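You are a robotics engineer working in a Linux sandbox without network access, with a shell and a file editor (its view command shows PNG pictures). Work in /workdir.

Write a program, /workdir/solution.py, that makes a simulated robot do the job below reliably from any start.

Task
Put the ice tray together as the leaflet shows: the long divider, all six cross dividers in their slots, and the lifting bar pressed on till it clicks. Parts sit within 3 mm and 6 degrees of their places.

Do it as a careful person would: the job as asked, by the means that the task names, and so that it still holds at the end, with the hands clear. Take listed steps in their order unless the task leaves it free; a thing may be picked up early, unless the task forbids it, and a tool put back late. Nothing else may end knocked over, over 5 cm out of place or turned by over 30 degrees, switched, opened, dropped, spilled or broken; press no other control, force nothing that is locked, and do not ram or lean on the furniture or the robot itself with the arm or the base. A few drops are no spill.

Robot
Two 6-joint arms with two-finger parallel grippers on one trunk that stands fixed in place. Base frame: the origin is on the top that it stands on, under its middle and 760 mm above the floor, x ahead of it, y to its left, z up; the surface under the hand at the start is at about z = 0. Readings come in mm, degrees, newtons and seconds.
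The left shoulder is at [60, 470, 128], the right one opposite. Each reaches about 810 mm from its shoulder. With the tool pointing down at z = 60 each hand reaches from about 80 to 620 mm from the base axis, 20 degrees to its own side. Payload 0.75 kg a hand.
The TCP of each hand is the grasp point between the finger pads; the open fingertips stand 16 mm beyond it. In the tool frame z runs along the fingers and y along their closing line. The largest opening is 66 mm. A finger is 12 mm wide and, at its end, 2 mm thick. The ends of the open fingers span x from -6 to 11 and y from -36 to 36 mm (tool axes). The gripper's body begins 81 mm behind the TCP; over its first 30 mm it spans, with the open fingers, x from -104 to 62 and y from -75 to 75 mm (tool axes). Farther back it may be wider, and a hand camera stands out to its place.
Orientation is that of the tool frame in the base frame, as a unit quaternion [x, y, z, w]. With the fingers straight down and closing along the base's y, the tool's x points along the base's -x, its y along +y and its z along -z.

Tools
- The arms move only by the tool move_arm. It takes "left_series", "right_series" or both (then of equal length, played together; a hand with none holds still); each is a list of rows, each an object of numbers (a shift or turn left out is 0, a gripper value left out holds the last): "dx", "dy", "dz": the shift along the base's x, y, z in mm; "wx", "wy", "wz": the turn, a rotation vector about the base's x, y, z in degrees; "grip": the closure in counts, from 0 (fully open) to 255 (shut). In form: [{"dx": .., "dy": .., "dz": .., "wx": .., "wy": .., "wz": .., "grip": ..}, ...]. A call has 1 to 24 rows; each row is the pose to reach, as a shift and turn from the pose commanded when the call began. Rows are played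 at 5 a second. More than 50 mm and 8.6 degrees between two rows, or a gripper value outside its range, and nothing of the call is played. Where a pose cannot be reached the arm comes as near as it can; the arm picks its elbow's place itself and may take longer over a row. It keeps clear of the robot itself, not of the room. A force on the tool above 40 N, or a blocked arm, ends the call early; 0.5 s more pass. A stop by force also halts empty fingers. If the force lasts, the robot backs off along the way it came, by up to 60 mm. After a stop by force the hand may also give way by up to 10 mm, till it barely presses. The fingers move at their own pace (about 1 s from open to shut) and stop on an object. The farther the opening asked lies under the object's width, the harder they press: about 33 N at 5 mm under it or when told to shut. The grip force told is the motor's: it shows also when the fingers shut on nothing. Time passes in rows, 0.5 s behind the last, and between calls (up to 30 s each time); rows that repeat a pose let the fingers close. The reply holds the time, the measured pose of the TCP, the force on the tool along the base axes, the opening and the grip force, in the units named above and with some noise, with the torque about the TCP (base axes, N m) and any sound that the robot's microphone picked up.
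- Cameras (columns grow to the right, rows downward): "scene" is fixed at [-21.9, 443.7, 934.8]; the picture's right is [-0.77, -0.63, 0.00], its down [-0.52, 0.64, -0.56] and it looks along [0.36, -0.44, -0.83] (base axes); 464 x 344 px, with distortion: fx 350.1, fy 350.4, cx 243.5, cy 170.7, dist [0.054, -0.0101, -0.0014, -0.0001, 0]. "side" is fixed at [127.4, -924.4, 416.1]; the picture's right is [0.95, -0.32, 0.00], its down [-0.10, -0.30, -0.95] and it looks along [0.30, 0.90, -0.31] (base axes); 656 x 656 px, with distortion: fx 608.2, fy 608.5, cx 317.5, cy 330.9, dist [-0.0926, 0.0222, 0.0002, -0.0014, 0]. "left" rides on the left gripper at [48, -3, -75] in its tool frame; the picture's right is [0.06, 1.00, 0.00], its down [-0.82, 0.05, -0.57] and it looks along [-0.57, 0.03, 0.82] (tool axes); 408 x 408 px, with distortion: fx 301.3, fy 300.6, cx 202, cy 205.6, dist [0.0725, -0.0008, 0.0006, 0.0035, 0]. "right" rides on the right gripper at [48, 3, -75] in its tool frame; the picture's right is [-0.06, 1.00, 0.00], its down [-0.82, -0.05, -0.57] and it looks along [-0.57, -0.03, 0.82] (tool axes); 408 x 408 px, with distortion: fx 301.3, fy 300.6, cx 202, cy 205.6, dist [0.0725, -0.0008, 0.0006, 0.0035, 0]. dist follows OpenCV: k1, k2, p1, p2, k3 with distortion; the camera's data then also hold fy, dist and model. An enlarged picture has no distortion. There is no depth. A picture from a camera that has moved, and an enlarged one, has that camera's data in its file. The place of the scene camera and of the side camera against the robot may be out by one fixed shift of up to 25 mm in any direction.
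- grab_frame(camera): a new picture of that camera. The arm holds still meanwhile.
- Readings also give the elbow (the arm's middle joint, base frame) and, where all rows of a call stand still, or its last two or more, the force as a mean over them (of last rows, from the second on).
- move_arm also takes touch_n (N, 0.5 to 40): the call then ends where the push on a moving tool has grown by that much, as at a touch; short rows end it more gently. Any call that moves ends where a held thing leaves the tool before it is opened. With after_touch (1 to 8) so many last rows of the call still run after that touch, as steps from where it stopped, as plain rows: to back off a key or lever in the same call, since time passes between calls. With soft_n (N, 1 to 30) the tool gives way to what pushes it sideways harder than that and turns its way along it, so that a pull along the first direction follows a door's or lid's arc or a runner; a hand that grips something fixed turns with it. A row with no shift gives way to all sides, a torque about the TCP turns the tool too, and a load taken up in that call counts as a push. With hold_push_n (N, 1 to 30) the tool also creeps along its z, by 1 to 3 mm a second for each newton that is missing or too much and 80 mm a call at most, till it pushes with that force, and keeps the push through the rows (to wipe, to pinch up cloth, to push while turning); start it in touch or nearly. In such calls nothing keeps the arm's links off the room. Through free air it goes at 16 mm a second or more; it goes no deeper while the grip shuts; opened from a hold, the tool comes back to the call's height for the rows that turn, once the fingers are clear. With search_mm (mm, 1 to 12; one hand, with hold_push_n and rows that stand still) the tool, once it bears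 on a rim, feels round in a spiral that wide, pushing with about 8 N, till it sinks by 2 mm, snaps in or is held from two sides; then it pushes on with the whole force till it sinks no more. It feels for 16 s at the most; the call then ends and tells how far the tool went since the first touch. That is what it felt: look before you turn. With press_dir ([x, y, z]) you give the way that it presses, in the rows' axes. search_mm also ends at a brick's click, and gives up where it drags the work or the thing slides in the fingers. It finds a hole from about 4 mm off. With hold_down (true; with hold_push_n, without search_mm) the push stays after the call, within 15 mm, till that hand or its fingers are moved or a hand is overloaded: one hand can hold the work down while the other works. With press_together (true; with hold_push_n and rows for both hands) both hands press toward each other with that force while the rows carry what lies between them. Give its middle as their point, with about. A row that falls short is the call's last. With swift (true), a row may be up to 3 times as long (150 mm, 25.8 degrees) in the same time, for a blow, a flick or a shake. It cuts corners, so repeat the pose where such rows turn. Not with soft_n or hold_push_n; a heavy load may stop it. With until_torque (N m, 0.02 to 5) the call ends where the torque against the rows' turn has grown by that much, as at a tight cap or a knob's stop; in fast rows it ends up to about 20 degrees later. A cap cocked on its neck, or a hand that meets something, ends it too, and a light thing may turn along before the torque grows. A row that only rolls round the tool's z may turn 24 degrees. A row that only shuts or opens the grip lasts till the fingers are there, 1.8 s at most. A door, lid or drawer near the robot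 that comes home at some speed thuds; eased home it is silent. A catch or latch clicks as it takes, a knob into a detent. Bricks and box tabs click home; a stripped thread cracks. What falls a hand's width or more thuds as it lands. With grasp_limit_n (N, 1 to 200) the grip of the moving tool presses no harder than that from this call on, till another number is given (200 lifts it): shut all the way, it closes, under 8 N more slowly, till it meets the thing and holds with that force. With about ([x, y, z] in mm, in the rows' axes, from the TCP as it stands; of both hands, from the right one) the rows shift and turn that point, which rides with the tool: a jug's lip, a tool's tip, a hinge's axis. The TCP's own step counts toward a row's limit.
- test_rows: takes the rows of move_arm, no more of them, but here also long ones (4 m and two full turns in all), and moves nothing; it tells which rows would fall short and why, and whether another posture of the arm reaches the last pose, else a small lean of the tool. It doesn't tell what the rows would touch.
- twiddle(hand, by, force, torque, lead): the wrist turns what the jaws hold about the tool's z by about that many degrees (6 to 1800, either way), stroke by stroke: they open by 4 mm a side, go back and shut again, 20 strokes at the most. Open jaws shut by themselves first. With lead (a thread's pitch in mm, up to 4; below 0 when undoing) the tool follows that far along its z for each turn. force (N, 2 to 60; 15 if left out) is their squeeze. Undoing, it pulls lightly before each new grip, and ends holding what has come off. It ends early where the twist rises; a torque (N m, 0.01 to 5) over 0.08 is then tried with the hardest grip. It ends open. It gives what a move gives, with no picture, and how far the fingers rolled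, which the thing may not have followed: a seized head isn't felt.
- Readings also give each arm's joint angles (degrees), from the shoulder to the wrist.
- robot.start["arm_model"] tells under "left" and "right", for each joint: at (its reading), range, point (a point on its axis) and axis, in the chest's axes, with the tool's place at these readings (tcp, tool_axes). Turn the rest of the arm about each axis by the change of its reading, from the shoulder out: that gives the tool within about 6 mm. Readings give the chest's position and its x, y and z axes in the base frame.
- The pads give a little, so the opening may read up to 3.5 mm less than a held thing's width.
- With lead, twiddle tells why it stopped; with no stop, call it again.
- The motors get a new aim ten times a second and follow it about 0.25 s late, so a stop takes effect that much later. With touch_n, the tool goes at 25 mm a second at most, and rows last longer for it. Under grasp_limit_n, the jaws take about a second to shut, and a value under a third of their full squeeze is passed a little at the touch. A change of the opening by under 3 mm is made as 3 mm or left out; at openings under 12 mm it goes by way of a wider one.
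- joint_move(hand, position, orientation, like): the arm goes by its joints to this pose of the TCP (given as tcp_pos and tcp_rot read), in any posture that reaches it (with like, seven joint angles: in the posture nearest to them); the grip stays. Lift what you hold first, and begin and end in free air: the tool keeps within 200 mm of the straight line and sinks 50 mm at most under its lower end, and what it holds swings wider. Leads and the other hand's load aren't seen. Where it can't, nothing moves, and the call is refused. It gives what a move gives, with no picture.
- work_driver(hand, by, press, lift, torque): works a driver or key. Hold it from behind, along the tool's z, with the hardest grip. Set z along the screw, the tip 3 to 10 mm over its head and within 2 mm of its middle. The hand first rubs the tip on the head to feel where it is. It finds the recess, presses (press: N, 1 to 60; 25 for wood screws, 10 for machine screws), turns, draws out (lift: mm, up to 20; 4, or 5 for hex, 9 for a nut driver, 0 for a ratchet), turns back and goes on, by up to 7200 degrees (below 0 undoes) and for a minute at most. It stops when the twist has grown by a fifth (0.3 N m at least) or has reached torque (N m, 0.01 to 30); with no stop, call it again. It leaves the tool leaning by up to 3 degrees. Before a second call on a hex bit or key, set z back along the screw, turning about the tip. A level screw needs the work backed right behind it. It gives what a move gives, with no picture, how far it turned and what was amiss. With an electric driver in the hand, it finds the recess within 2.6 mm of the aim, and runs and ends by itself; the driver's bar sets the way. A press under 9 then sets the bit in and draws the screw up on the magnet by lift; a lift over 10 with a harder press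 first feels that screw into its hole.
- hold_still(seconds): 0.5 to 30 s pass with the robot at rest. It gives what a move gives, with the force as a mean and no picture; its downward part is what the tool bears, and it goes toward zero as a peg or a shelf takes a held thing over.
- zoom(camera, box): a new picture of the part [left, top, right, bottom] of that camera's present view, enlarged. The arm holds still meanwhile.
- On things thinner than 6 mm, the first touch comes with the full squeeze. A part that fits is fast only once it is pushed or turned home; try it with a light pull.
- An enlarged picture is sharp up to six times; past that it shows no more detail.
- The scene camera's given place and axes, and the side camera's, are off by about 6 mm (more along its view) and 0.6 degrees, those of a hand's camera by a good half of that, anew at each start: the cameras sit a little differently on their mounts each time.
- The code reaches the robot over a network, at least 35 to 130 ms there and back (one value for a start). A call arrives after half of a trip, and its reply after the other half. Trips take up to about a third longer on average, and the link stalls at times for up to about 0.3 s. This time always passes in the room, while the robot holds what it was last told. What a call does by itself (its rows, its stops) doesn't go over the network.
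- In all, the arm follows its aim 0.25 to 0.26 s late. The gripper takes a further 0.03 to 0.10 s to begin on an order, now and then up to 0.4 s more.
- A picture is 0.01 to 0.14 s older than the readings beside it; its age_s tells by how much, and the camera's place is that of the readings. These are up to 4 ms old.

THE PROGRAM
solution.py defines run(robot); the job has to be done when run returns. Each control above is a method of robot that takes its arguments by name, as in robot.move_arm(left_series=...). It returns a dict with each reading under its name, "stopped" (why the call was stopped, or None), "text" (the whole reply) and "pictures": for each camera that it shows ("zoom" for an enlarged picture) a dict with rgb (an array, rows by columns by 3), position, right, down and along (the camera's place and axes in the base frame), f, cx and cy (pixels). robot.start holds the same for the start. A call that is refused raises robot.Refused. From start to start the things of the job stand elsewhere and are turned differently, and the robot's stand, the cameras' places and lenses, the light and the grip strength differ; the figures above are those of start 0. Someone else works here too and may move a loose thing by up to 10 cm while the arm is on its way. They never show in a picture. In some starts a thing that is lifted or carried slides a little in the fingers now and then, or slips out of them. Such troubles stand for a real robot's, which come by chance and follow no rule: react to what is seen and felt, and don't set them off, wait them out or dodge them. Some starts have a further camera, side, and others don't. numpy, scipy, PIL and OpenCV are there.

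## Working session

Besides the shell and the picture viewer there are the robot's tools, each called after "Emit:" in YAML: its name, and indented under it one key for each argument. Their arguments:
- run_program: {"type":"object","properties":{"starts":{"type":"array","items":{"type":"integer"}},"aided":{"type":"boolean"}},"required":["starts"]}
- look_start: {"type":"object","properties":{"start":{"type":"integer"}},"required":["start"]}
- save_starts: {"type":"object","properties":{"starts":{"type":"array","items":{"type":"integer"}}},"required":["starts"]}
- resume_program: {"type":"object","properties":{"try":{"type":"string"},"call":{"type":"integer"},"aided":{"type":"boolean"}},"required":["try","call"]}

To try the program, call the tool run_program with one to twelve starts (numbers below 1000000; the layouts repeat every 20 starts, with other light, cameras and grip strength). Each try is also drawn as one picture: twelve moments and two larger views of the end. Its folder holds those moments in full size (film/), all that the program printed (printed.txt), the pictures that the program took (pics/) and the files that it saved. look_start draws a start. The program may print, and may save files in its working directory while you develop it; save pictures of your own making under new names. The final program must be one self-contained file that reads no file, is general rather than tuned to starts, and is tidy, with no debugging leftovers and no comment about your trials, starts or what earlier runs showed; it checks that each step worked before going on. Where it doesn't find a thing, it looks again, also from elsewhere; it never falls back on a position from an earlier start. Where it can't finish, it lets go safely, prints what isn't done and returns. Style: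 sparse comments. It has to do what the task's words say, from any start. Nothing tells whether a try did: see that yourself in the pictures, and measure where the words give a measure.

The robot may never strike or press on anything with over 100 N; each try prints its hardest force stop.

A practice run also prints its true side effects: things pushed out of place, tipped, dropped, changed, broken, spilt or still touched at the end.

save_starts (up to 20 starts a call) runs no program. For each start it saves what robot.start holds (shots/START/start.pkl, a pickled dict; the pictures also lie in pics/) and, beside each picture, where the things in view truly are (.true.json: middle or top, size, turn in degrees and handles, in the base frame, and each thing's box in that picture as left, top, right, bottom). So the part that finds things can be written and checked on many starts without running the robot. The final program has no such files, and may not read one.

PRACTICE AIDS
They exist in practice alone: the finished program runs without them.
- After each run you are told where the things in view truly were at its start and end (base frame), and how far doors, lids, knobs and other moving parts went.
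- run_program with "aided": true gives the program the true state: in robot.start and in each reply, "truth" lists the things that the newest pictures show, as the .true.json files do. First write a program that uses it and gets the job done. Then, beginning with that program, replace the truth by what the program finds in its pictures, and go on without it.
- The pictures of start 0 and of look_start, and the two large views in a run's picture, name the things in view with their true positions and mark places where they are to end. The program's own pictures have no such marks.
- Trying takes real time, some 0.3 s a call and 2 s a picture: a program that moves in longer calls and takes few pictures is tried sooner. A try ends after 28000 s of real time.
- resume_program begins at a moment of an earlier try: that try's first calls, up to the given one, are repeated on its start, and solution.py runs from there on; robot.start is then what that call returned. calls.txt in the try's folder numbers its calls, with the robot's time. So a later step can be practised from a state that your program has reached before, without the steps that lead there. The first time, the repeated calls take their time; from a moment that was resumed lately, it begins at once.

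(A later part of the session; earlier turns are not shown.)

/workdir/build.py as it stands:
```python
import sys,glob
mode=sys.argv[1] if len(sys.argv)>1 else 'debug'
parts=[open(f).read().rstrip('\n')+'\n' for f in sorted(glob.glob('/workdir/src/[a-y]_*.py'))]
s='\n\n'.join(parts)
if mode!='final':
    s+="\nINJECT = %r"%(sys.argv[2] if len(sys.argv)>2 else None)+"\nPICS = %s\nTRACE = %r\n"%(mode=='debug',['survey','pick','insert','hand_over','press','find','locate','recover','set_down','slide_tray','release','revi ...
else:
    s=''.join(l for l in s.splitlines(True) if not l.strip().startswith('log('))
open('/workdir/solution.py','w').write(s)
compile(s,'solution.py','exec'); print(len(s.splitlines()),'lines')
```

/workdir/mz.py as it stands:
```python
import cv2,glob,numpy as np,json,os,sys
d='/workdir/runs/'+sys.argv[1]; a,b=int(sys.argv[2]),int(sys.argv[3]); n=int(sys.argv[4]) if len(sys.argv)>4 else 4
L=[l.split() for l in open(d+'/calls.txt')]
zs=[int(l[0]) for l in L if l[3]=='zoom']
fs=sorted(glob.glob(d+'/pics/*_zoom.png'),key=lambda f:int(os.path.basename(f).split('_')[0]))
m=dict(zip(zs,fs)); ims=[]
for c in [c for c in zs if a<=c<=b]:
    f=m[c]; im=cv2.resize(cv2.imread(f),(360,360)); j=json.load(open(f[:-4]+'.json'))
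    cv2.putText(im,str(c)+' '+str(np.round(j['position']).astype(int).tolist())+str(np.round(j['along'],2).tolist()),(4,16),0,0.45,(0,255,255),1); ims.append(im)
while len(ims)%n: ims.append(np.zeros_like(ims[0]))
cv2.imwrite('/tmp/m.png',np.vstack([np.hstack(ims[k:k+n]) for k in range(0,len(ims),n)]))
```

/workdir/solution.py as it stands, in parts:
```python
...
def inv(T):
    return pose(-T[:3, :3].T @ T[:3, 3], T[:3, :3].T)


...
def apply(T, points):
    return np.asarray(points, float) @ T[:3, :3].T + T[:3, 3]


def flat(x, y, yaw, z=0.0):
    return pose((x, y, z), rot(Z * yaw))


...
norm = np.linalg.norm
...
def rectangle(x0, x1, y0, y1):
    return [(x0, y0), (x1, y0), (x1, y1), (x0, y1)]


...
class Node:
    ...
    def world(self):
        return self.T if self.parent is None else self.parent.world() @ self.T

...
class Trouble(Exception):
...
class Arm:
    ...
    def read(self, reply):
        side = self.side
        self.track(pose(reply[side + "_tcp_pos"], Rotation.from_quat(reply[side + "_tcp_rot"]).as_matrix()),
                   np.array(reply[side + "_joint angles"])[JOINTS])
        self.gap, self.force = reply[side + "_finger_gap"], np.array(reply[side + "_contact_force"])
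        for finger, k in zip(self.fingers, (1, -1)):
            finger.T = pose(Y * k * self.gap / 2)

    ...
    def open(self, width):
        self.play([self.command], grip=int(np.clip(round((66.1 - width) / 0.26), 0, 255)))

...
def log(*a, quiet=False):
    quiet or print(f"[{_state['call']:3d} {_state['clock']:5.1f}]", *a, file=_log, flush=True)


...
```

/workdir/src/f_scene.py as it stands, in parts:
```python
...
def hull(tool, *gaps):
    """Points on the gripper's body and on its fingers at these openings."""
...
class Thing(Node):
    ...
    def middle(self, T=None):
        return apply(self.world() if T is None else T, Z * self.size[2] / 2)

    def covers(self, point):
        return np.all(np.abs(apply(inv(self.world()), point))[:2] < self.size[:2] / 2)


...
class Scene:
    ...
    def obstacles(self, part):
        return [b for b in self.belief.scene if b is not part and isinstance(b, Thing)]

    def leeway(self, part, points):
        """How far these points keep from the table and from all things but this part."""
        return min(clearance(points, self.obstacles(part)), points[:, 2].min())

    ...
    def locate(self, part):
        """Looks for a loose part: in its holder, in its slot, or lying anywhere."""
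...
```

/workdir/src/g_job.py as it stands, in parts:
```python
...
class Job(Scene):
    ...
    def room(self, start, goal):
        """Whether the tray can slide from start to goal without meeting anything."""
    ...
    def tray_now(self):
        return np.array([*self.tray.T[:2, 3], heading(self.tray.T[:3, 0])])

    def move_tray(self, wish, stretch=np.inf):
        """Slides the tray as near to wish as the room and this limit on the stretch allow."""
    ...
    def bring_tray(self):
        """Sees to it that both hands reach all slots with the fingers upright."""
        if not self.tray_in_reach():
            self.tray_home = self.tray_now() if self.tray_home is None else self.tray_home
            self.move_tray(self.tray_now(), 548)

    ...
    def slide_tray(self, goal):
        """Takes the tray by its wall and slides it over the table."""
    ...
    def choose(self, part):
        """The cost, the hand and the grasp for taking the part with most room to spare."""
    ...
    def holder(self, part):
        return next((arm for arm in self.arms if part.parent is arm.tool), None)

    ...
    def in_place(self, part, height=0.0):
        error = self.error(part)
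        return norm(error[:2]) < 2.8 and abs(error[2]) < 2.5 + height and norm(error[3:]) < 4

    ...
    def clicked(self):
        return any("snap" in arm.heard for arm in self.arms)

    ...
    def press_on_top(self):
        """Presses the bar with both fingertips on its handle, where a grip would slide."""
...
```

View /workdir/runs/050_start207/film.png

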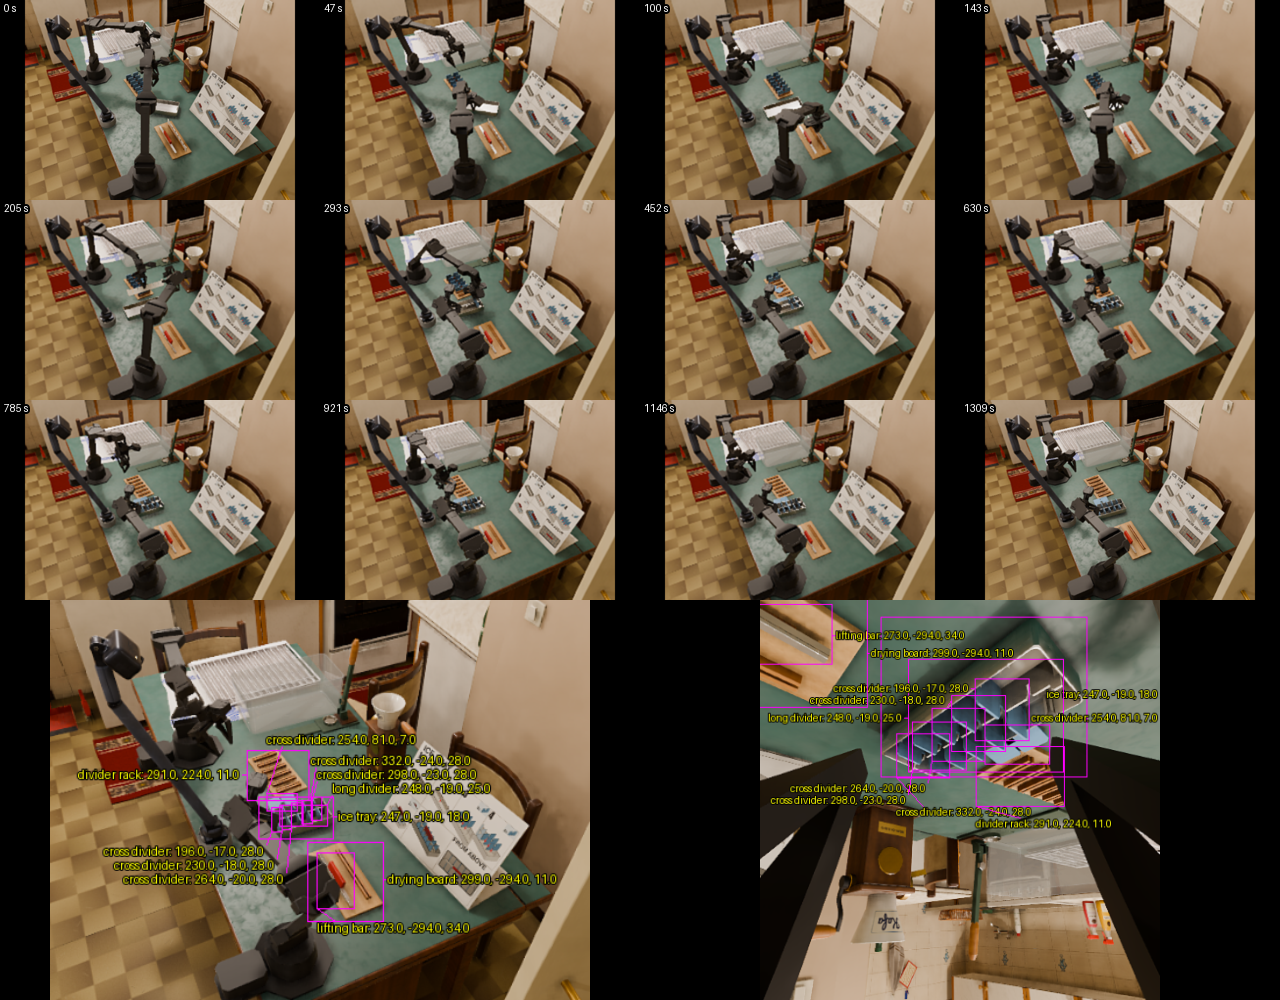

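```bash
cd /workdir && grep -v '^\[.*\] m[0-9]' runs/050_start207/log.txt | grep -n "" | sed -n '/INJECT drop/,$p' | awk 'NR>1' | grep -v "distance" | head -175 | tail -120 | cut -c1-200
```

```text
73:[236 350.8] error [ 0.1 -0.  19.5  0.1 -0.3 -0.4] [ 1.3  0.   0.4 -0.1 -0.7 -0. ]
74:[239 353.9] error [-0.3  0.2  0.6  0.1  0.2 -0.4] [ 0.8  0.   1.1 -0.1 -0.4 -0. ]
75:[239 353.9] > release cross divider 5
76:[244 359.8] seated (True, array([ 0.4,  0.1,  0.3,  0.8, -0.6, -0.2]))
77:[244 359.8] grasp cross divider 4 (-9.7, 'left', 0, False, array([-16. ,   0. ,  41.7])) (-9.4, 'left', 0, False, array([16. , -0. , 41.7]))
78:[244 359.8] > pick cross divider 4
79:[244 359.8] grasp cross divider 4 (-9.7, 'left', 0, False, array([-16. ,   0. ,  41.7])) (-9.4, 'left', 0, False, array([16. , -0. , 41.7]))
80:[254 375.8] at grasp [-0.4 -0.1 -0.8  0.4 -0.1  0. ]
81:[256 377.9] gap 2.2 3.0
82:[259 380.9] in hand [-0.5  0.2  0.5  0.3  0.2  0.1]
83:[259 380.9] > insert cross divider 4
84:[259 380.9] INJECT drop at [269.3 136.7 141.5]
85:[260 385.9] STOPPED move_arm injected drop left the tool
86:[260 385.9] TROUBLE the part slipped out of the left hand
87:[260 385.9] > withdraw
88:[264 392.0] > recover 
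89:[265 392.0] > find rack 
90:[268 396.6] > locate cross divider 4
91:[275 412.5] inspect [0.14, 0.67, 0.91, 0.58, 0.91, 0.67, 0.91, 0.91, 0.67] (array([261.6, 105.7,  12. ]), array([-0.3, -9.8, -2.1]))
92:[275 412.5] grasp cross divider 4 (10.0, 'left', 5, False, array([ 29.8, -14.5,  23.9])) (10.2, 'left', 5, False, array([ 36.2, -14.5,  23.9]))
93:[275 412.5] grasp cross divider 4 (10.0, 'left', 5, False, array([ 29.8, -14.5,  23.9])) (10.2, 'left', 5, False, array([ 36.2, -14.5,  23.9]))
94:[275 412.5] grasp cross divider 3 (-9.7, 'left', 0, False, array([-16. ,   0. ,  41.7])) (-9.3, 'left', 0, False, array([16. , -0. , 41.7]))
95:[275 412.5] grasp cross divider 2 (-9.3, 'left', 0, False, array([16. , -0. , 41.7])) (-8.4, 'left', 0, False, array([-16. ,   0. ,  41.7]))
96:[275 412.5] grasp cross divider 1 (-7.9, 'left', 0, False, array([16. , -0. , 41.7])) (-6.7, 'left', 0, False, array([-16. ,   0. ,  41.7]))
97:[275 412.5] > pick cross divider 3
98:[275 412.5] grasp cross divider 3 (-9.7, 'left', 0, False, array([-16. ,   0. ,  41.7])) (-9.3, 'left', 0, False, array([16. , -0. , 41.7]))
99:[288 436.0] at grasp [ 0.1 -0.1 -0.7  0.9  0.  -0. ]
100:[290 438.1] gap 2.2 3.0
101:[293 441.0] in hand [ 0.1  0.3  0.5  0.4 -0.1  0.1]
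102:[293 441.0] > insert cross divider 3
103:[293 441.0] INJECT drop at [268.1 158.3 141.8]
104:[294 445.9] STOPPED move_arm injected drop left the tool
105:[294 445.9] TROUBLE the part slipped out of the left hand
106:[294 445.9] > withdraw
107:[298 451.9] > recover 
108:[299 451.9] > find rack 
109:[302 456.7] > locate cross divider 3
110:[310 473.5] inspect [0.33, 0.92, 0.66, 0.92, 0.66, 0.66, 0.92, 0.92, 0.66] (array([252.5, 181.8,  23. ]), array([8.1, 5.9, 0.1]))
111:[310 473.5] grasp cross divider 3 (-5.0, 'left', 5, False, array([29.8, 14.5, 23.9])) (-5.0, 'left', 5, False, array([-36.2,  14.5,  23.9]))
112:[310 473.5] > pick cross divider 3
113:[310 473.5] grasp cross divider 3 (-5.0, 'left', 5, False, array([29.8, 14.5, 23.9])) (-5.0, 'left', 5, False, array([-36.2,  14.5,  23.9]))
114:[321 493.5] sink 6 [-0.3  0.3 -6.6] [ 0.  -0.6  1.2]
115:[322 494.5] sink 4 [-0.5  0.3 -4.7] [ 0.3 -1.   2.2]
116:[323 495.6] sink 2 [-0.3  0.1 -2.3] [ 0.9 -0.4  2.6]
117:[324 496.6] sink 0 [-0.5  0.1 -0. ] [ 0.7 -0.5  1.7]
118:[324 496.6] at grasp [-0.5  0.1 -0.  -0.1  0.1  0.2]
119:[326 499.2] gap 46.8 47.7
120:[329 502.2] in hand [-1.5  1.1 -0.2  0.1 -0.2 -0.5]
121:[329 502.2] > hand_over cross divider 3
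122:[331 508.1] in hand [-1.6  1.1 -0.2  0.2 -0.4 -0.4]
123:[345 526.2] at grasp [-0.  -0.8  0.4  0.2  0.2  0.1]
124:[347 528.3] gap 2.2 3.0
126:[351 537.1] in hand [-0.5  0.2  1.7  0.7  0.2 -0. ]
127:[351 537.1] > insert cross divider 3
128:[357 545.6] error [ 2.5  2.3 61.6 -0.8 -1.1 -0.2] [-0.4  0.1  4.4  0.4 -0.6  0.1]
129:[362 550.3] error [ 0.4 -0.7 39.8 -0.4  0.3 -0.1] [-0.7  0.1  4.6  0.3 -0.5  0.1]
130:[366 558.5] error [ 0.4 -0.5 22.6 -0.5 -0.5 -0.3] [-0.8  0.2  4.7  0.4 -0.4  0.2]
131:[369 563.1] error [ 0.1 -0.5  0.2 -0.2  0.  -0.2] [-0.8  0.2  4.7  0.5 -0.2  0.1]
132:[369 563.1] > release cross divider 3
133:[374 569.5] seated (True, array([ 0.1, -0.3,  0.4, -0.5,  0.3, -0.1]))
134:[374 569.5] grasp cross divider 2 (-9.3, 'left', 0, False, array([16. , -0. , 41.7])) (-8.4, 'left', 0, False, array([-16. ,   0. ,  41.7]))
135:[374 569.5] > pick cross divider 2
136:[374 569.5] grasp cross divider 2 (-9.3, 'left', 0, False, array([16. , -0. , 41.7])) (-8.4, 'left', 0, False, array([-16. ,   0. ,  41.7]))
137:[388 593.8] at grasp [-0.3  0.9 -0.2 -0.  -0.1 -0.1]
138:[390 595.9] gap 2.2 3.0
139:[393 598.8] in hand [-2.1  0.1  0.7 -0.   0.  -0. ]
140:[393 598.8] > insert cross divider 2
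141:[397 604.8] error [ 0.6 -1.2 55.8 -0.2  0.  -0.1] [-2.  -0.   0.6 -0.1  0.   0. ]
142:[401 608.6] error [ 1.  -0.4 38.7  0.2  0.  -0.2] [-2.1 -0.   0.6 -0.   0.1  0. ]
143:[405 617.4] error [ 0.2 -0.  17.9 -0.   0.1 -0.1] [-2.5 -0.1  0.3  0.   0.4 -0. ]
144:[408 620.8] error [-0.9 -0.3  0.1  0.   0.5 -0.2] [-2.9 -0.1  0.5 -0.1  1.  -0.1]
145:[408 620.8] > release cross divider 2
146:[413 627.0] seated (True, array([-0.7, -0.3, -0. , -0.2,  0.8, -0.2]))
147:[413 627.0] grasp cross divider 1 (-7.9, 'left', 0, False, array([16. , -0. , 41.7])) (-6.8, 'left', 0, False, array([-16. ,   0. ,  41.7]))
148:[413 627.0] > pick cross divider 1
149:[413 627.0] grasp cross divider 1 (-7.9, 'left', 0, False, array([16. , -0. , 41.7])) (-6.8, 'left', 0, False, array([-16. ,   0. ,  41.7]))
150:[423 643.5] at grasp [-0.  -0.1 -1.1  0.1  0.1  0.3]
151:[425 645.6] gap 2.2 3.0
152:[428 648.5] in hand [-2.1 -0.1  0.7 -0.2 -0.   0. ]
153:[428 648.5] > insert cross divider 1
154:[432 654.4] error [ 1.  -1.8 55.4 -0.2  0.2 -0.4] [-2.  -0.1  0.5 -0.1  0.1  0. ]
155:[440 662.7] error [ 0.9 -0.9 39.4  0.  -0.  -0.1] [-2.  -0.   0.5 -0.1  0.1  0. ]
156:[447 670.3] error [ 0.6 -0.7 40.6  0.1 -0.  -0.1] [-2.1 -0.   0.4 -0.  -0.   0. ]
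157:[451 679.0] error [-0.2  0.  17.5  0.1  0.3  0.4] [-2.6 -0.   0.3 -0.   0.5 -0. ]
158:[454 682.8] error [-1.  -0.1  0.2 -0.1  0.5  0.4] [-2.9 -0.   0.3 -0.1  0.8 -0.1]
159:[454 682.8] > release cross divider 1
160:[459 689.0] seated (True, array([-0.6, -0.3,  0. , -0.5,  0.8,  0.2]))
161:[459 689.0] > locate cross divider 4
162:[467 709.0] inspect [0.11, 0.93, 0.68, 0.93, 0.67] (array([262.9, 105.6,  11.6]), array([-0.3, -9.8, -2. ]))
163:[467 709.0] > pick cross divider 4
164:[467 709.0] grasp cross divider 4 (13.0, 'left', 5, False, array([-29.8,  14.5,  23.9])) (13.1, 'left', 5, False, array([36.2, 14.5, 23.9]))
165:[471 725.4] STOPPED move_arm stopped in row 9 (left hand): the force on the tool passed its limit at 47 N (the readings are from after the stop); the commanded pose is now the measured one
166:[471 725.4] TROUBLE the left arm was stopped in row 9 (left hand): the force on the tool passed its limit at 47 N (the readings are from after the stop); the commanded pose is now the measured one
167:[471 725.4] > withdraw
168:[475 733.1] > recover 
169:[476 733.1] > find rack 
170:[479 738.3] > locate cross divider 4
171:[487 754.3] inspect [0.23, 0.93, 0.68, 0.93, 0.66] (array([262.5, 107.5,  12.2]), array([-0.2, -9.8, -2.2]))
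172:[487 754.3] grasp cross divider 4 (12.4, 'left', 5, False, array([-36.2,  14.5,  23.9])) (13.0, 'right', 5, False, array([-29.8,  14.5,  23.9]))
173:[487 754.3] grasp cross divider 4 (12.4, 'left', 5, False, array([-36.2,  14.5,  23.9])) (13.0, 'right', 5, False, array([-29.8,  14.5,  23.9]))
174:[487 754.3] > pick cross divider 4
175:[487 754.3] grasp cross divider 4 (12.4, 'left', 5, False, array([-36.2,  14.5,  23.9])) (13.0, 'right', 5, False, array([-29.8,  14.5,  23.9]))
176:[491 767.0] STOPPED move_arm stopped in row 9 (left hand): the force on the tool passed its limit at 47 N (the readings are from after the stop); the commanded pose is now the measured one
177:[491 767.0] TROUBLE the left arm was stopped in row 9 (left hand): the force on the tool passed its limit at 47 N (the readings are from after the stop); the commanded pose is now the measured one
178:[491 767.0] > withdraw
179:[495 777.2] > recover 
180:[496 777.2] > find rack 
181:[499 782.4] > locate cross divider 4
182:[507 798.5] inspect [0.06, 0.93, 0.68, 0.93, 0.66] (array([262.2, 107.8,  12.1]), array([-0.2, -9.8, -2.2]))
183:[507 798.5] grasp cross divider 4 (12.2, 'left', 5, False, array([36.2, 14.5, 23.9])) (12.4, 'left', 5, False, array([29.8, 14.5, 23.9]))
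184:[507 798.5] grasp cross divider 4 (12.2, 'left', 5, False, array([36.2, 14.5, 23.9])) (12.4, 'left', 5, False, array([29.8, 14.5, 23.9]))
185:[507 798.5] > pick cross divider 4
186:[507 798.5] grasp cross divider 4 (12.2, 'left', 5, False, array([36.2, 14.5, 23.9])) (12.4, 'left', 5, False, array([29.8, 14.5, 23.9]))
187:[524 829.6] FORCE left [-3.2  0.5 19.1] [291.6  78.8  39.4]
188:[525 830.6] FORCE left [-0.1 -2.3 19.4] [291.3  78.8  39.3]
189:[526 831.8] FORCE left [-0.7 -2.7 18.6] [291.3  78.8  39.3]
190:[527 832.9] FORCE left [-1.1 -3.9 20.5] [291.4  78.8  39.2]
191:[528 833.9] FORCE left [ 0.4 -5.2 19.9] [291.5  79.   39. ]
192:[529 835.0] sink 6 [ -0.8  -2.2 -16.1] [-0.5 -4.2 16.3]
193:[530 836.3] FORCE left [-0.7 -3.3 17.4] [291.4  79.2  39. ]
```

```bash
cd /workdir && ls runs/050_start207 runs/050_start207/pics | head -40; sed -n 1,70p src/z_debug.py; grep -h "sink\|TROUBLE\|STOPPED" runs/050_start202/log.txt runs/050_start213/log.txt | cut -c1-140
```

```text
runs/050_start207:
calls.txt
dump.pkl
film
film.png
log.txt
pics
printed.txt
solution.py

runs/050_start207/pics:
000_left.json
000_left.png
000_right.json
000_right.png
000_scene.json
000_scene.png
000_side.json
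000_side.png
002_zoom.json
002_zoom.png
004_zoom.json
004_zoom.png
008_zoom.json
008_zoom.png
012_zoom.json
012_zoom.png
016_zoom.json
016_zoom.png
019_zoom.json
019_zoom.png
022_zoom.json
022_zoom.png
026_zoom.json
026_zoom.png
029_zoom.json
029_zoom.png
038_zoom.json
038_zoom.png
039_zoom.json


# ---------------------------------------------------------------- DEBUG
import time, pickle, traceback
np.set_printoptions(precision=1, suppress=True, linewidth=200)
_log = open("log.txt", "w")
_state = {"n": 0, "call": 0, "clock": 0, "truth": {}, "job": None}


def log(*a, quiet=False):
    quiet or print(f"[{_state['call']:3d} {_state['clock']:5.1f}]", *a, file=_log, flush=True)


def draw(view, bodies, scene):
    im = (255 * (view.rgb[..., ::-1] / 255.) ** 0.7).astype(np.uint8)
    k = 2
    im = cv2.resize(im, None, fx=k, fy=k, interpolation=cv2.INTER_CUBIC)
    for b in bodies:
        s = Sight(view, b, scene, 700)
        if len(s.P) < 1:
            continue
        uv, _ = s.pixels()
        for p, o in zip(uv, s.borne_out() > 0.5):
            cv2.circle(im, tuple(((p + .5) * k - .5).round().astype(int)), 1, (0, 255, 0) if o else (255, 0, 255), -1)
    return im


_match = Belief.match
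_dump = []
_vinit = View.__init__


def vinit(self, *a):
    _vinit(self, *a)
    self.call = _state["zoom"] = _state.get("zoom", -1) + 1


View.__init__ = vinit
for _n in ("tray", "long", "cross", "bar", "rack", "board", "finger", "palm"):
    def _wrap(f, n):
        def g(*a):
            shape = f(*a)
            shape.kind = (n, a)
            return shape
        return g
    globals()[_n + "_shape"] = _wrap(globals()[_n + "_shape"], _n)


def match(self, views, node, bodies, *a, **o):
    t = time.process_time()
    view = views[0]
    q, T, fit = _match(self, views, node, bodies, *a, **o)
    _state["n"] += 1
    scene = self.scene + [b for b in bodies if b not in self.scene]
    _dump.append(dict(n=_state["n"], call=view.call, camera=view.camera.world(), views=[(v.call, v.camera.world()) for v in views], node=node.world(), name=node.name, o={k: v for k, v in o.items() if k != "scene"}, q=q,
                      found=node.world() @ inv(node.T) @ T, spread=self.spread(node, view.camera),
                      scene=[(b.shape.kind, b.world(), b.rides_on(node), b in bodies) for b in scene]))
    sig = np.sqrt(np.diag(self.spread(node, view.camera)))
    job = _state["job"]
    cam = "L" if view.camera is job.left.camera else "R" if view.camera is job.right.camera else "F"
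    log(f"m{_state['n']:03d} {cam} {node.name or 'jaws':8.8s} {'W' if 'slack' in o else ''}q={q:.2f} d={untwist(inv(node.T) @ T)} s={sig} t={time.process_time() - t:.1f}")
    if PICS:
        old, node.T = node.T, T
        im = np.hstack([draw(v, bodies, self.scene + [b for b in bodies if b not in self.scene]) for v in views])
        node.T = old
        cv2.putText(im, f"m{_state['n']:03d} {cam} {node.name} {q:.2f}", (5, 25), 0, 0.8, (0, 255, 255), 2)
        cv2.imwrite(f"m{_state['n']:03d}.jpg", im, [cv2.IMWRITE_JPEG_QUALITY, 88])
    return q, T, fit


[ 66 105.5] STOPPED move_arm injected drop left the tool
[ 66 105.5] TROUBLE the part slipped out of the right hand
[ 98 169.8] sink 6 [-0.   0.5 -5. ] [ 1.7  2.3 -1.2]
[ 99 170.8] sink 4 [-0.1  0.7 -3.3] [1.8 1.8 0.8]
[100 171.8] sink 2 [-0.2  0.6 -0.9] [ 0.4 -0.1  1. ]
[101 172.9] sink 0 [0.  0.7 1. ] [ 0.2 -1.   0.9]
[262 376.3] STOPPED move_arm injected drop left the tool
[262 376.3] TROUBLE the part slipped out of the left hand
[290 428.1] sink 6 [-0.1 -0.6 -5. ] [ 0.6 -1.3 -1.6]
[291 429.2] sink 4 [ 0.7 -0.4 -3.9] [-1.6  1.2  0.4]
[292 430.2] sink 2 [ 2.4 -0.9 -0.1] [-2.3  2.9 -0.2]
[293 431.2] sink 0 [-0.6  0.9  0.1] [ 0.3 -0.1  0.7]
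[296 435.8] STOPPED move_arm stopped in row 4 (left hand): the held thing left the tool; the commanded pose is now the measured one
[296 435.8] TROUBLE the part slipped out of the left hand
[327 491.3] sink 6 [ 0.9 -0.6 -6. ] [ 1.1 -0.7  0.2]
[328 492.3] sink 4 [ 0.2 -0.4 -3.7] [-0.6  1.1  1.8]
[329 493.3] sink 2 [-0.2 -1.5 -1.7] [0.8 0.1 1.6]
[330 494.4] sink 0 [ 0.5 -0.2  0.5] [-1.8  2.2  0.4]
[402 597.9] STOPPED move_arm injected drop left the tool
[402 597.9] TROUBLE the part slipped out of the left hand
[435 667.8] sink 6 [ 0.3  0.4 -5.4] [ 1.1 -0.5 -1.6]
[436 668.9] sink 4 [-0.8 -0.8 -5.1] [-1.3  0.8  1.6]
[437 669.9] sink 2 [ 0.3  0.3 -2. ] [-0.1 -0.3  1.2]
[438 670.9] sink 0 [-1.  -0.9 -0.9] [0.7 1.3 1.5]
[444 678.4] STOPPED move_arm stopped in row 4 (left hand): the held thing left the tool; the commanded pose is now the measured one
[444 678.4] TROUBLE the part slipped out of the left hand
[565 884.5] sink 6 [ 0.5 -0.8 -5.6] [ 0.  -0.9 -0.7]
[566 885.5] sink 4 [ 0.1 -1.5 -4.8] [-0.1 -0.5  1.1]
[567 886.6] sink 2 [ 0.4 -0.5 -2.7] [-2.3  0.7  0.5]
[568 887.6] sink 0 [ 0.2 -0.7 -0.6] [ 0.  -2.2  1.8]
[658 1030.2] sink 6 [-0.3  1.6 -5.9] [0.8 0.4 1.5]
[659 1031.2] sink 4 [ 0.6  1.5 -3.3] [-1.3 -2.3  2. ]
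[660 1032.3] sink 2 [-0.8  0.7 -2.5] [-1.2 -1.6  1.5]
[661 1033.3] sink 0 [-0.6  0.1 -0.2] [0.5 0.5 1.2]
[687 1071.7] STOPPED move_arm injected drop left the tool
[687 1071.7] TROUBLE the part slipped out of the left hand
[720 1160.9] sink 6 [ 0.1  0.8 -5.6] [0.9 1.8 1.1]
[721 1162.0] sink 4 [ 0.9 -0.7 -4.5] [-0.7 -2.  -0.2]
[722 1163.0] sink 2 [-0.4 -0.2 -0.2] [-1.  -2.9  0.2]
[723 1164.0] sink 0 [-0.1  0.6 -0. ] [2.7 4.9 0.2]
[ 69 104.5] STOPPED move_arm injected drop left the tool
[ 69 104.5] TROUBLE the part slipped out of the right hand
[118 182.8] TROUBLE the long divider caught on its way in
[262 369.3] STOPPED move_arm injected drop left the tool
[262 369.3] TROUBLE the part slipped out of the left hand
[292 436.8] sink 6 [-0.1  0.3 -6.9] [ 1.3 -1.3  0.5]
[293 437.8] sink 4 [ 0.   0.4 -3.5] [ 0.4 -0.7  1.8]
[294 438.8] sink 2 [-0.5  0.1 -2.8] [-2.4  0.7  0.4]
[295 439.8] sink 0 [0.2 0.7 0.3] [ 0.  -0.3  2. ]
[446 649.1] STOPPED move_arm injected drop left the tool
[446 649.1] TROUBLE the part slipped out of the left hand
[532 798.6] sink 6 [-0.4 -1.3 -8.5] [ 1.9 -0.6  1.8]
[533 799.6] sink 4 [-0.1 -0.7 -5.9] [2.7 0.1 0.2]
[534 800.6] sink 2 [-0.2 -1.4 -4.6] [1.9 0.2 0.8]
[535 801.6] sink 0 [ 0.1 -2.8 -2.6] [1.8 1.  8.1]
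[562 841.5] STOPPED move_arm injected drop left the tool
[562 841.5] TROUBLE the part slipped out of the left hand
```

```bash
cd /workdir && sed -n '466,474p;487,493p;740,745p' runs/050_start207/calls.txt | cut -c1-420; grep '^\[4\(6[6-9]\|7[0-2]\|8[7-9]\|9[0-1]\) ' runs/050_start207/log.txt | cut -c1-170
```

```text
466 709.0 s move_arm
467 709.2 s zoom
468 716.0 s move_arm
469 721.6 s move_arm
470 721.7 s zoom
471 725.4 s move_arm
472 726.2 s move_arm
473 729.1 s move_arm
474 730.0 s joint_move
487 754.4 s zoom
488 761.0 s move_arm
489 763.6 s move_arm
490 763.8 s zoom
491 767.0 s move_arm
492 768.1 s move_arm
493 771.0 s move_arm
740 1219.9 s move_arm
741 1222.4 s move_arm
742 1222.5 s zoom
743 1225.8 s move_arm
744 1226.9 s move_arm
745 1229.8 s move_arm
[467 709.0] m0 creep left [ 2.1 -0.6 -0.1  2.7  0.1  0. ]
[467 709.0] m299 L tray     q=0.90 d=[ 2.   3.  -2.3  0.6  0.3  0.1] s=[3.7 2.9 3.2 0.4 0.5 0.5] t=0.9
[467 709.0] m300 F cross di q=0.50 d=[  8.6   9.3 -22.9 -15.8   0.5  -2.4] s=[ 6.  7.  7. 10.  8.  3.] t=1.2
[467 709.0] m301 F cross di q=0.90 d=[ 4.9  4.1  5.1 31.5 -1.7  0.1] s=[ 6.  7.  7. 10.  8.  3.] t=0.5
[467 709.0] m302 F cross di q=0.67 d=[ 3.6  2.7 -1.9 -9.9  1.3 -0.5] s=[ 6.  7.  7. 10.  8.  3.] t=0.8
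[467 709.0] m303 F cross di q=0.91 d=[  4.9 -10.3   7.4  -8.2  -1.6   0.6] s=[ 6.  7.  7. 10.  8.  3.] t=0.5
[467 709.0] m304 F cross di q=0.64 d=[ 3.5 19.7  6.4 28.9  1.6 -0. ] s=[ 6.  7.  7. 10.  8.  3.] t=0.8
[467 709.0] inspect [0.11, 0.93, 0.68, 0.93, 0.67] (array([262.9, 105.6,  11.6]), array([-0.3, -9.8, -2. ]))
[467 709.0] > pick cross divider 4
[467 709.0] grasp cross divider 4 (13.0, 'left', 5, False, array([-29.8,  14.5,  23.9])) (13.1, 'left', 5, False, array([36.2, 14.5, 23.9]))
[470 721.6] m0 creep left [-0.1 -0.2 -0.  -0.8  0.1 -0.1]
[470 721.6] m305 L tray     q=0.87 d=[-3.  -1.5  1.9 -0.3  0.2 -0.2] s=[2.6 2.4 2.7 0.4 0.3 0.4] t=0.9
[470 721.6] m306 L cross di q=0.91 d=[-0.6  1.1  0.   2.4  0.1 -0.2] s=[2.4 2.1 2.3 3.  1.5 1. ] t=0.2
[471 725.4] STOPPED move_arm stopped in row 9 (left hand): the force on the tool passed its limit at 47 N (the readings are from after the stop); the commanded pose is no
[471 725.4] TROUBLE the left arm was stopped in row 9 (left hand): the force on the tool passed its limit at 47 N (the readings are from after the stop); the commanded po
[471 725.4] > withdraw
[487 754.3] m0 creep left [ 2.4 -0.5 -0.   1.8  0.3  0.9]
[487 754.3] m311 L tray     q=0.89 d=[ 1.2  1.9 -2.   0.6  0.3  0.1] s=[3.7 2.9 3.2 0.4 0.5 0.5] t=0.9
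[487 754.3] m312 F cross di q=0.55 d=[ -1.6 -28.4   7.6  -6.1  -1.1  -1.1] s=[ 6.  7.  7. 10.  8.  3.] t=1.0
[487 754.3] m313 F cross di q=0.91 d=[ 4.5  5.2  3.6 32.5 -1.3  0. ] s=[ 6.  7.  7. 10.  8.  3.] t=0.4
[487 754.3] m314 F cross di q=0.67 d=[ 3.4  4.1 -0.2 -8.   1.1 -0.3] s=[ 6.  7.  7. 10.  8.  3.] t=0.8
[487 754.3] m315 F cross di q=0.92 d=[  4.5 -10.5   5.5  -7.4  -1.2   0.4] s=[ 6.  7.  7. 10.  8.  3.] t=0.5
[487 754.3] m316 F cross di q=0.62 d=[ 3.3 17.2  6.8 26.6  1.3 -0.2] s=[ 6.  7.  7. 10.  8.  3.] t=0.7
[487 754.3] inspect [0.23, 0.93, 0.68, 0.93, 0.66] (array([262.5, 107.5,  12.2]), array([-0.2, -9.8, -2.2]))
[487 754.3] grasp cross divider 4 (12.4, 'left', 5, False, array([-36.2,  14.5,  23.9])) (13.0, 'right', 5, False, array([-29.8,  14.5,  23.9]))
[487 754.3] grasp cross divider 4 (12.4, 'left', 5, False, array([-36.2,  14.5,  23.9])) (13.0, 'right', 5, False, array([-29.8,  14.5,  23.9]))
[487 754.3] > pick cross divider 4
[487 754.3] grasp cross divider 4 (12.4, 'left', 5, False, array([-36.2,  14.5,  23.9])) (13.0, 'right', 5, False, array([-29.8,  14.5,  23.9]))
[490 763.6] m0 creep left [ 1.8 -0.8 -0.   3.4  0.7  0.9]
[490 763.6] m317 L tray     q=0.85 d=[-0.5  0.1  2.4 -0.5  0.1 -0.2] s=[1.8 1.7 1.9 0.3 0.2 0.3] t=0.7
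[490 763.6] m318 L cross di q=0.96 d=[ 0.1  1.3 -0.4  2.  -0.3  0.6] s=[2.4 2.1 2.3 3.  1.5 1. ] t=0.1
[491 767.0] STOPPED move_arm stopped in row 9 (left hand): the force on the tool passed its limit at 47 N (the readings are from after the stop); the commanded pose is no
[491 767.0] TROUBLE the left arm was stopped in row 9 (left hand): the force on the tool passed its limit at 47 N (the readings are from after the stop); the commanded po
[491 767.0] > withdraw
```

```bash
cd /workdir && python3 mz.py 050_start207 515 528 4; ls runs/050_start207/pics | grep '^5[012]' | grep png
```

```text
500_zoom.png
501_zoom.png
505_zoom.png
506_zoom.png
509_zoom.png
511_zoom.png
515_zoom.png
518_zoom.png
524_zoom.png
527_zoom.png
```

```bash
cd /workdir && cp -r src old/src_050 && grep -n "def room" -A 75 src/g_job.py | head -100; grep -n "def fit" -A 32 src/g_job.py; grep -n "def covers" -B8 -A4 src/f_scene.py; ls exp shots | head -80
```

```text
15:    def room(self, start, goal):
16-        """Whether the tray can slide from start to goal without meeting anything."""
17-        ring = np.array(rectangle(-123, 123, -51, 51))
18-        rim = np.c_[np.linspace(ring, np.roll(ring, 1, 0), 12).reshape(-1, 2), np.zeros(48)]
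19-        things = [t for t in self.obstacles(self.tray) if t.parent is None]
20-        gaps = []
21-        for p in np.linspace(start, goal, 9):
22-            points = apply(flat(*p), rim)
23-            gaps.append(min((np.abs(apply(inv(t.world()), points))[:, :2] - t.size[:2] / 2).max(1).min() for t in things))
24-        return min(gaps) > min(8, gaps[0] - 1) and gaps[-1] > 14
25-
26-    def tray_now(self):
27-        return np.array([*self.tray.T[:2, 3], heading(self.tray.T[:3, 0])])
28-
29-    def move_tray(self, wish, stretch=np.inf):
30-        """Slides the tray as near to wish as the room and this limit on the stretch allow."""
31-        now = self.tray_now()
32-        moves = np.mgrid[-200:201:10, -200:201:10, -90:91:6].reshape(3, -1).T
33-        goals = wish + moves[np.argsort(norm(moves * [1, 1, 1.3], axis=1))]
34-        for goal in goals[(self.stretch(goals) < stretch) & (goals[:, 0] > 235)]:
35-            if self.room(now, goal):
36-                return self.slide_tray(flat(*goal))
37-        print("There is no room to move the tray.")
38-
39-    def tray_in_reach(self):
40-        return self.stretch(self.tray_now()[None])[0] < 562
41-
42-    def bring_tray(self):
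43-        """Sees to it that both hands reach all slots with the fingers upright."""
44-        if not self.tray_in_reach():
45-            self.tray_home = self.tray_now() if self.tray_home is None else self.tray_home
46-            self.move_tray(self.tray_now(), 548)
47-
48-    def return_tray(self):
49-        if self.tray_home is not None and self.locked():
50-            self.check_tray(self.left)
51-            way = self.tray_home - self.tray_now()
52-            way[2] = wrap(way[2], 180)
53-            if norm(way * [1, 1, 1.7]) > 25:
54-                self.move_tray(self.tray_now() + way)
55-
56-    def approach_tray(self, arm, T):
57-        """Brings an empty hand to this pose in the tray's frame and looks with both cameras."""
58-        arm.settle(self.tray.world() @ T)
59-        if not any([self.see(view, self.tray) for view in (arm.partner.look(self.tray_outline()), arm.look())]):
60-            raise Trouble("the tray is not where it was")
61-
62-    def slide_tray(self, goal):
63-        """Takes the tray by its wall and slides it over the table."""
64-        start, options = self.tray.world(), []
65-        for arm, side, turn in itertools.product(self.arms, *[(np.eye(4), TURNED)] * 2):
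66-            G = side @ flat(0, 49.5, 0) @ turn @ pose((PAD, 0, 39), DOWN)
67-            ends = [arm.tool.reach(raised(T @ G, 60)) for T in (start, goal)]
68-            if all(q is not None for q in ends) and abs(ends[0][5] - ends[1][5]) < 150 and not self.held(arm):
69-                options.append((max(abs(q[5]) / 10 - q[2] for q in ends), arm, G))
70-        if not options:
71-            raise Trouble("the tray is out of reach")
72-        _, arm, G = min(options, key=lambda o: o[0])
73-        watcher = arm.partner
74-        self.watch_from(watcher)
75-        arm.open(24)
76-        arm.go(raised(start @ G, 100))
77-        arm.feel()
78-        for height in (55, 26):
79-            self.approach_tray(arm, raised(G, height))
80-        arm.settle(raised(self.tray.world() @ G, 20))
81-        arm.go(self.tray.world() @ G, 60)
82-        arm.shut(3)
83-        held = inv(arm.tool.T) @ self.tray.world()
84-        arm.go(goal @ G, 70, free=False)
85-        behind = (goal @ G - arm.tool.T)[:3, 3] * [1, 1, 0]
86-        log("behind", behind, arm.force)
87-        arm.go(pose(behind.clip(-20, 20)) @ goal @ G, 70, free=False)
88-        T = arm.tool.T @ held
89-        self.tray.T = flat(T[0, 3], T[1, 3], heading(T[:3, 0]))
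90-        self.belief.reset(self.tray, [4, 4, 0.3, 0.05, 0.05, 3])
446:    def fit(self):
447-        """One go at putting the next part into its place, from wherever it is now."""
448-        part = self.open_steps[0]
449-        if part.lost:
450-            self.locate(part)
451-            if self.locked() if part is self.bar else self.in_place(part):
452-                part.attach(self.tray)
453-                return
454-        part = self.put_off(part)
455-        in_slot = not self.holder(part) and self.in_place(part, 8)
456-        if not self.holder(part):
457-            self.pick(part)
458-            if not in_slot:
459-                self.lift(part)
460-        if part.grasp.upside_down:
461-            raise Trouble(f"the {part.name} is upside down")
462-        if part.grasp.by_edges:
463-            self.hand_over(part)
464-        if not in_slot:
465-            for arm in self.arms:
466-                arm.heard = ""
467-            self.insert(part)
468-        self.push_home(part)
469-        if part is self.bar:
470-            self.press(self.holder(part))
471-        self.release(part)
472-        if part is self.bar and not self.clicked():
473-            self.press_on_top()
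474-
475-    def persist(self, step, recover=None, tries=4):
476-        knocks = 0
477-        for attempt in range(tries):
478-            try:
28-        self.size, self.colour, self.patch, self.lost = np.array(size, float), colour, patch, False
29-
30-    def outline(self):
31-        return corners(self.world(), self.size * [-0.5, -0.5, 0], self.size * [0.5, 0.5, 1])
32-
33-    def middle(self, T=None):
34-        return apply(self.world() if T is None else T, Z * self.size[2] / 2)
35-
36:    def covers(self, point):
37-        return np.all(np.abs(apply(inv(self.world()), point))[:2] < self.size[:2] / 2)
38-
39-
40-class Part(Thing):
exp:
base.py
e_play.py
ends.py

shots:
0
1
10
11
12
13
14
15
16
17
18
19
2
20
21
22
23
24
25
26
27
28
29
3
30
31
32
33
34
35
36
37
38
39
4
5
6
7
8
9
```

```bash
cd /workdir && python3 - <<'E'
import re
p='src/g_job.py'; s=open(p).read()
old=s[s.index("        ring = np.array(rectangle(-123, 123, -51, 51))"):s.index("        return min(gaps) > min(8")]
new='''        ring = np.array(rectangle(-123, 123, -51, 51))
        wall = [(x, y, z) for x, y in np.linspace(ring, np.roll(ring, 1, 0), 12).reshape(-1, 2) for z in (2, 16, 30)]
        things = [t for t in self.obstacles(self.tray) if t.parent is None]
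        gaps = [min(t.gap(apply(flat(*p), wall)) for t in things) for p in np.linspace(start, goal, 9)]
'''
s=s.replace(old,new)
s=s.replace('''            self.tray_home = self.tray_now() if self.tray_home is None else self.tray_home
            self.move_tray(self.tray_now(), 548)
''','''            self.move_tray(self.tray_now(), 548)

    def make_room(self, part):
        """Slides the tray off a loose part that it hems in; tells whether it did."""
        if part.parent is not None or self.tray.covers(part.middle()):
            return False
        now, stand, options = self.tray_now(), self.tray.T, [(self.choose(part)[0] - 3, None)]
        for move in itertools.product((0, 50, -50), (0, 50, -50), (0, 30, -30)) if options[0][0] > -3 else ():
            if now[0] + move[0] > 235 and self.room(now, now + move):
                self.tray.T = goal = flat(*(now + move))
                options.append((self.choose(part)[0] + norm(move) / 25, goal))
                self.tray.T = stand
        log("make room", [round(o[0], 1) for o in options])
        goal = min(options, key=lambda o: o[0])[1]
        if goal is not None:
            self.slide_tray(goal)
            self.locate(part)
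        return goal is not None
''')
s=s.replace('''                options.append((max(abs(q[5]) / 10 - q[2] for q in ends), arm, G))
        if not options:
            raise Trouble("the tray is out of reach")
        _, arm, G = min(options, key=lambda o: o[0])
        watcher = arm.partner
''','''                blocked = self.leeway(self.tray, hull(start @ G, 24)) < 2
                log("wall", arm.side, round(self.leeway(self.tray, hull(start @ G, 24)), 1))
                options.append((max(abs(q[5]) / 10 - q[2] for q in ends) + 100 * blocked, arm, G))
        if not options:
            raise Trouble("the tray is out of reach")
        _, arm, G = min(options, key=lambda o: o[0])
        watcher, self.tray_home = arm.partner, self.tray_now() if self.tray_home is None else self.tray_home
''')
s=s.replace('''        in_slot = not self.holder(part) and self.in_place(part, 8)
        if not self.holder(part):
''','''        shifted = self.make_room(part)
        in_slot = not self.holder(part) and self.in_place(part, 8)
        if not self.holder(part):
''')
s=s.replace('''        if part is self.bar and not self.clicked():
            self.press_on_top()
''','''        if part is self.bar and not self.clicked():
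            self.press_on_top()
        if shifted and part is not self.bar:
            self.bring_tray()
''')
open(p,'w').write(s)
p='src/f_scene.py'; s=open(p).read()
s=s.replace('''< self.size[:2] / 2)

''','''< self.size[:2] / 2)

    def gap(self, points):
        return (np.abs(apply(inv(self.world()), points) - Z * self.size[2] / 2) - self.size / 2).max(1).min()

''',1)
open(p,'w').write(s)
E
diff -r old/src_050 src; python3 build.py final; awk 'length>125' solution.py; cat shots/7/pics/*scene*.true.json | head -60; ls shots/7 shots/7/pics
```

```text
diff -r old/src_050/f_scene.py src/f_scene.py
38a39,41
>     def gap(self, points):
>         return (np.abs(apply(inv(self.world()), points) - Z * self.size[2] / 2) - self.size / 2).max(1).min()
> 
diff -r old/src_050/g_job.py src/g_job.py
18c18
<         rim = np.c_[np.linspace(ring, np.roll(ring, 1, 0), 12).reshape(-1, 2), np.zeros(48)]
---
>         wall = [(x, y, z) for x, y in np.linspace(ring, np.roll(ring, 1, 0), 12).reshape(-1, 2) for z in (2, 16, 30)]
20,23c20
<         gaps = []
<         for p in np.linspace(start, goal, 9):
<             points = apply(flat(*p), rim)
<             gaps.append(min((np.abs(apply(inv(t.world()), points))[:, :2] - t.size[:2] / 2).max(1).min() for t in things))
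---
>         gaps = [min(t.gap(apply(flat(*p), wall)) for t in things) for p in np.linspace(start, goal, 9)]
45d41
<             self.tray_home = self.tray_now() if self.tray_home is None else self.tray_home
47a44,60
>     def make_room(self, part):
>         """Slides the tray off a loose part that it hems in; tells whether it did."""
>         if part.parent is not None or self.tray.covers(part.middle()):
>             return False
>         now, stand, options = self.tray_now(), self.tray.T, [(self.choose(part)[0] - 3, None)]
>         for move in itertools.product((0, 50, -50), (0, 50, -50), (0, 30, -30)) if options[0][0] > -3 else ():
>             if now[0] + move[0] > 235 and self.room(now, now + move):
>                 self.tray.T = goal = flat(*(now + move))
>                 options.append((self.choose(part)[0] + norm(move) / 25, goal))
>                 self.tray.T = stand
>         log("make room", [round(o[0], 1) for o in options])
>         goal = min(options, key=lambda o: o[0])[1]
>         if goal is not None:
>             self.slide_tray(goal)
>             self.locate(part)
>         return goal is not None
> 
69c82,84
<                 options.append((max(abs(q[5]) / 10 - q[2] for q in ends), arm, G))
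---
>                 blocked = self.leeway(self.tray, hull(start @ G, 24)) < 2
>                 log("wall", arm.side, round(self.leeway(self.tray, hull(start @ G, 24)), 1))
>                 options.append((max(abs(q[5]) / 10 - q[2] for q in ends) + 100 * blocked, arm, G))
73c88
<         watcher = arm.partner
---
>         watcher, self.tray_home = arm.partner, self.tray_now() if self.tray_home is None else self.tray_home
454a470
>         shifted = self.make_room(part)
473a490,491
>         if shifted and part is not self.bar:
>             self.bring_tray()
1858 lines
{"time_s": 0.0, "things": [{"name": "ice tray", "centre": [341.0, -30.0, 18.0], "size": [246.0, 102.0, 36.0], "yaw": -37.0, "tilt": 0, "foot_top_z": [0.0, 36.0], "box": [191, 167, 276, 203]}, {"name": "long divider", "centre": [330.0, -294.0, 31.0], "size": [239.0, 3.0, 42.0], "yaw": -90.0, "tilt": 0, "foot_top_z": [10.0, 52.0], "box": [273, 228, 324, 281]}, {"name": "cross divider", "centre": [283.0, 320.0, 34.0], "size": [95.0, 3.0, 48.0], "yaw": 4.0, "tilt": 0, "foot_top_z": [10.0, 58.0], "box": [139, 112, 164, 135]}, {"name": "cross divider", "centre": [286.0, 282.0, 34.0], "size": [95.0, 3.0, 48.0], "yaw": 4.0, "tilt": 0, "foot_top_z": [10.0, 58.0], "box": [146, 118, 171, 141]}, {"name": "cross divider", "centre": [289.0, 244.0, 34.0], "size": [95.0, 3.0, 48.0], "yaw": 4.0, "tilt": 0, "foot_top_z": [10.0, 58.0], "box": [153, 123, 179, 148]}, {"name": "cross divider", "centre": [292.0, 206.0, 34.0], "size": [95.0, 3.0, 48.0], "yaw": 4.0, "tilt": 0, "foot_top_z": [10.0, 58.0], "box": [161, 130, 186, 155]}, {"name": "cross divider", "centre": [295.0, 169.0, 34.0], "size": [95.0, 3.0, 48.0], "yaw": 4.0, "tilt": 0, "foot_top_z": [10.0, 58.0], "box": [169, 137, 194, 161]}, {"name": "cross divider", "centre":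 [298.0, 131.0, 34.0], "size": [95.0, 3.0, 48.0], "yaw": 4.0, "tilt": 0, "foot_top_z": [10.0, 58.0], "box": [176, 144, 202, 169]}, {"name": "lifting bar", "centre": [270.0, -294.0, 34.0], "size": [216.0, 12.0, 36.0], "yaw": -90.0, "tilt": 0, "foot_top_z": [16.0, 52.0], "box": [265, 243, 304, 293]}, {"name": "divider rack", "centre": [290.0, 225.0, 11.0], "size": [240.0, 120.0, 22.0], "yaw": -86.0, "tilt": 0, "foot_top_z": [0.0, 22.0], "box": [134, 118, 210, 177]}, {"name": "coffee mill crank", "centre": [650.0, -14.0, 237.0], "handles": [[650.0, -32.0, 260.0]], "moves": "turns", "axis": [0.0, 1.0, 0.0], "pivot": [650.0, 18.0, 170.0], "now": 0.0, "shut_open": [0.0, 360.0], "box": [301, 70, 329, 99]}, {"name": "drying board", "centre": [300.0, -294.0, 11.0], "size": [260.0, 120.0, 22.0], "yaw": -90.0, "tilt": 0, "foot_top_z": [0.0, 22.0], "box": [235, 222, 333, 307]}, {"name": "nutcracker", "centre": [527.0, 412.0, 29.0], "size": [90.0, 345.0, 58.0], "yaw": -90.0, "tilt": 0, "foot_top_z": [0.0, 59.0], "box": [152, 57, 242, 110]}, {"name": "nutcracker lever", "centre": [667.0, 412.0, 200.0], "handles": [[684.0, 412.0, 296.0]], "moves": "turns", "axis": [0.0, 1.0, 0.0], "pivot": [639.0, 412.0, 45.0], "now": 100.0, "shut_open": [0.0, 100.0], "box": [219, -12, 236, 66]}, {"name": "crisper box", "centre": [475.0, 556.0, 86.0], "size": [200.0, 400.0, 170.0], "yaw": -90.0, "tilt": 0, "foot_top_z": [0.0, 173.0], "box": [91, -2, 219, 103]}, {"name": "ice tray leaflet", "centre": [634.0, -319.0, 133.0], "size": [420.0, 193.0, 265.0], "yaw": -82.0, "tilt": 0, "foot_top_z": [0.0, 265.0], "box": [296, 89, 486, 267]}]}shots/7:
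pics
start.pkl

shots/7/pics:
000_left.json
000_left.png
000_left.true.json
000_right.json
000_right.png
000_right.true.json
000_scene.json
000_scene.png
000_scene.true.json
000_side.json
000_side.png
000_side.true.json
```

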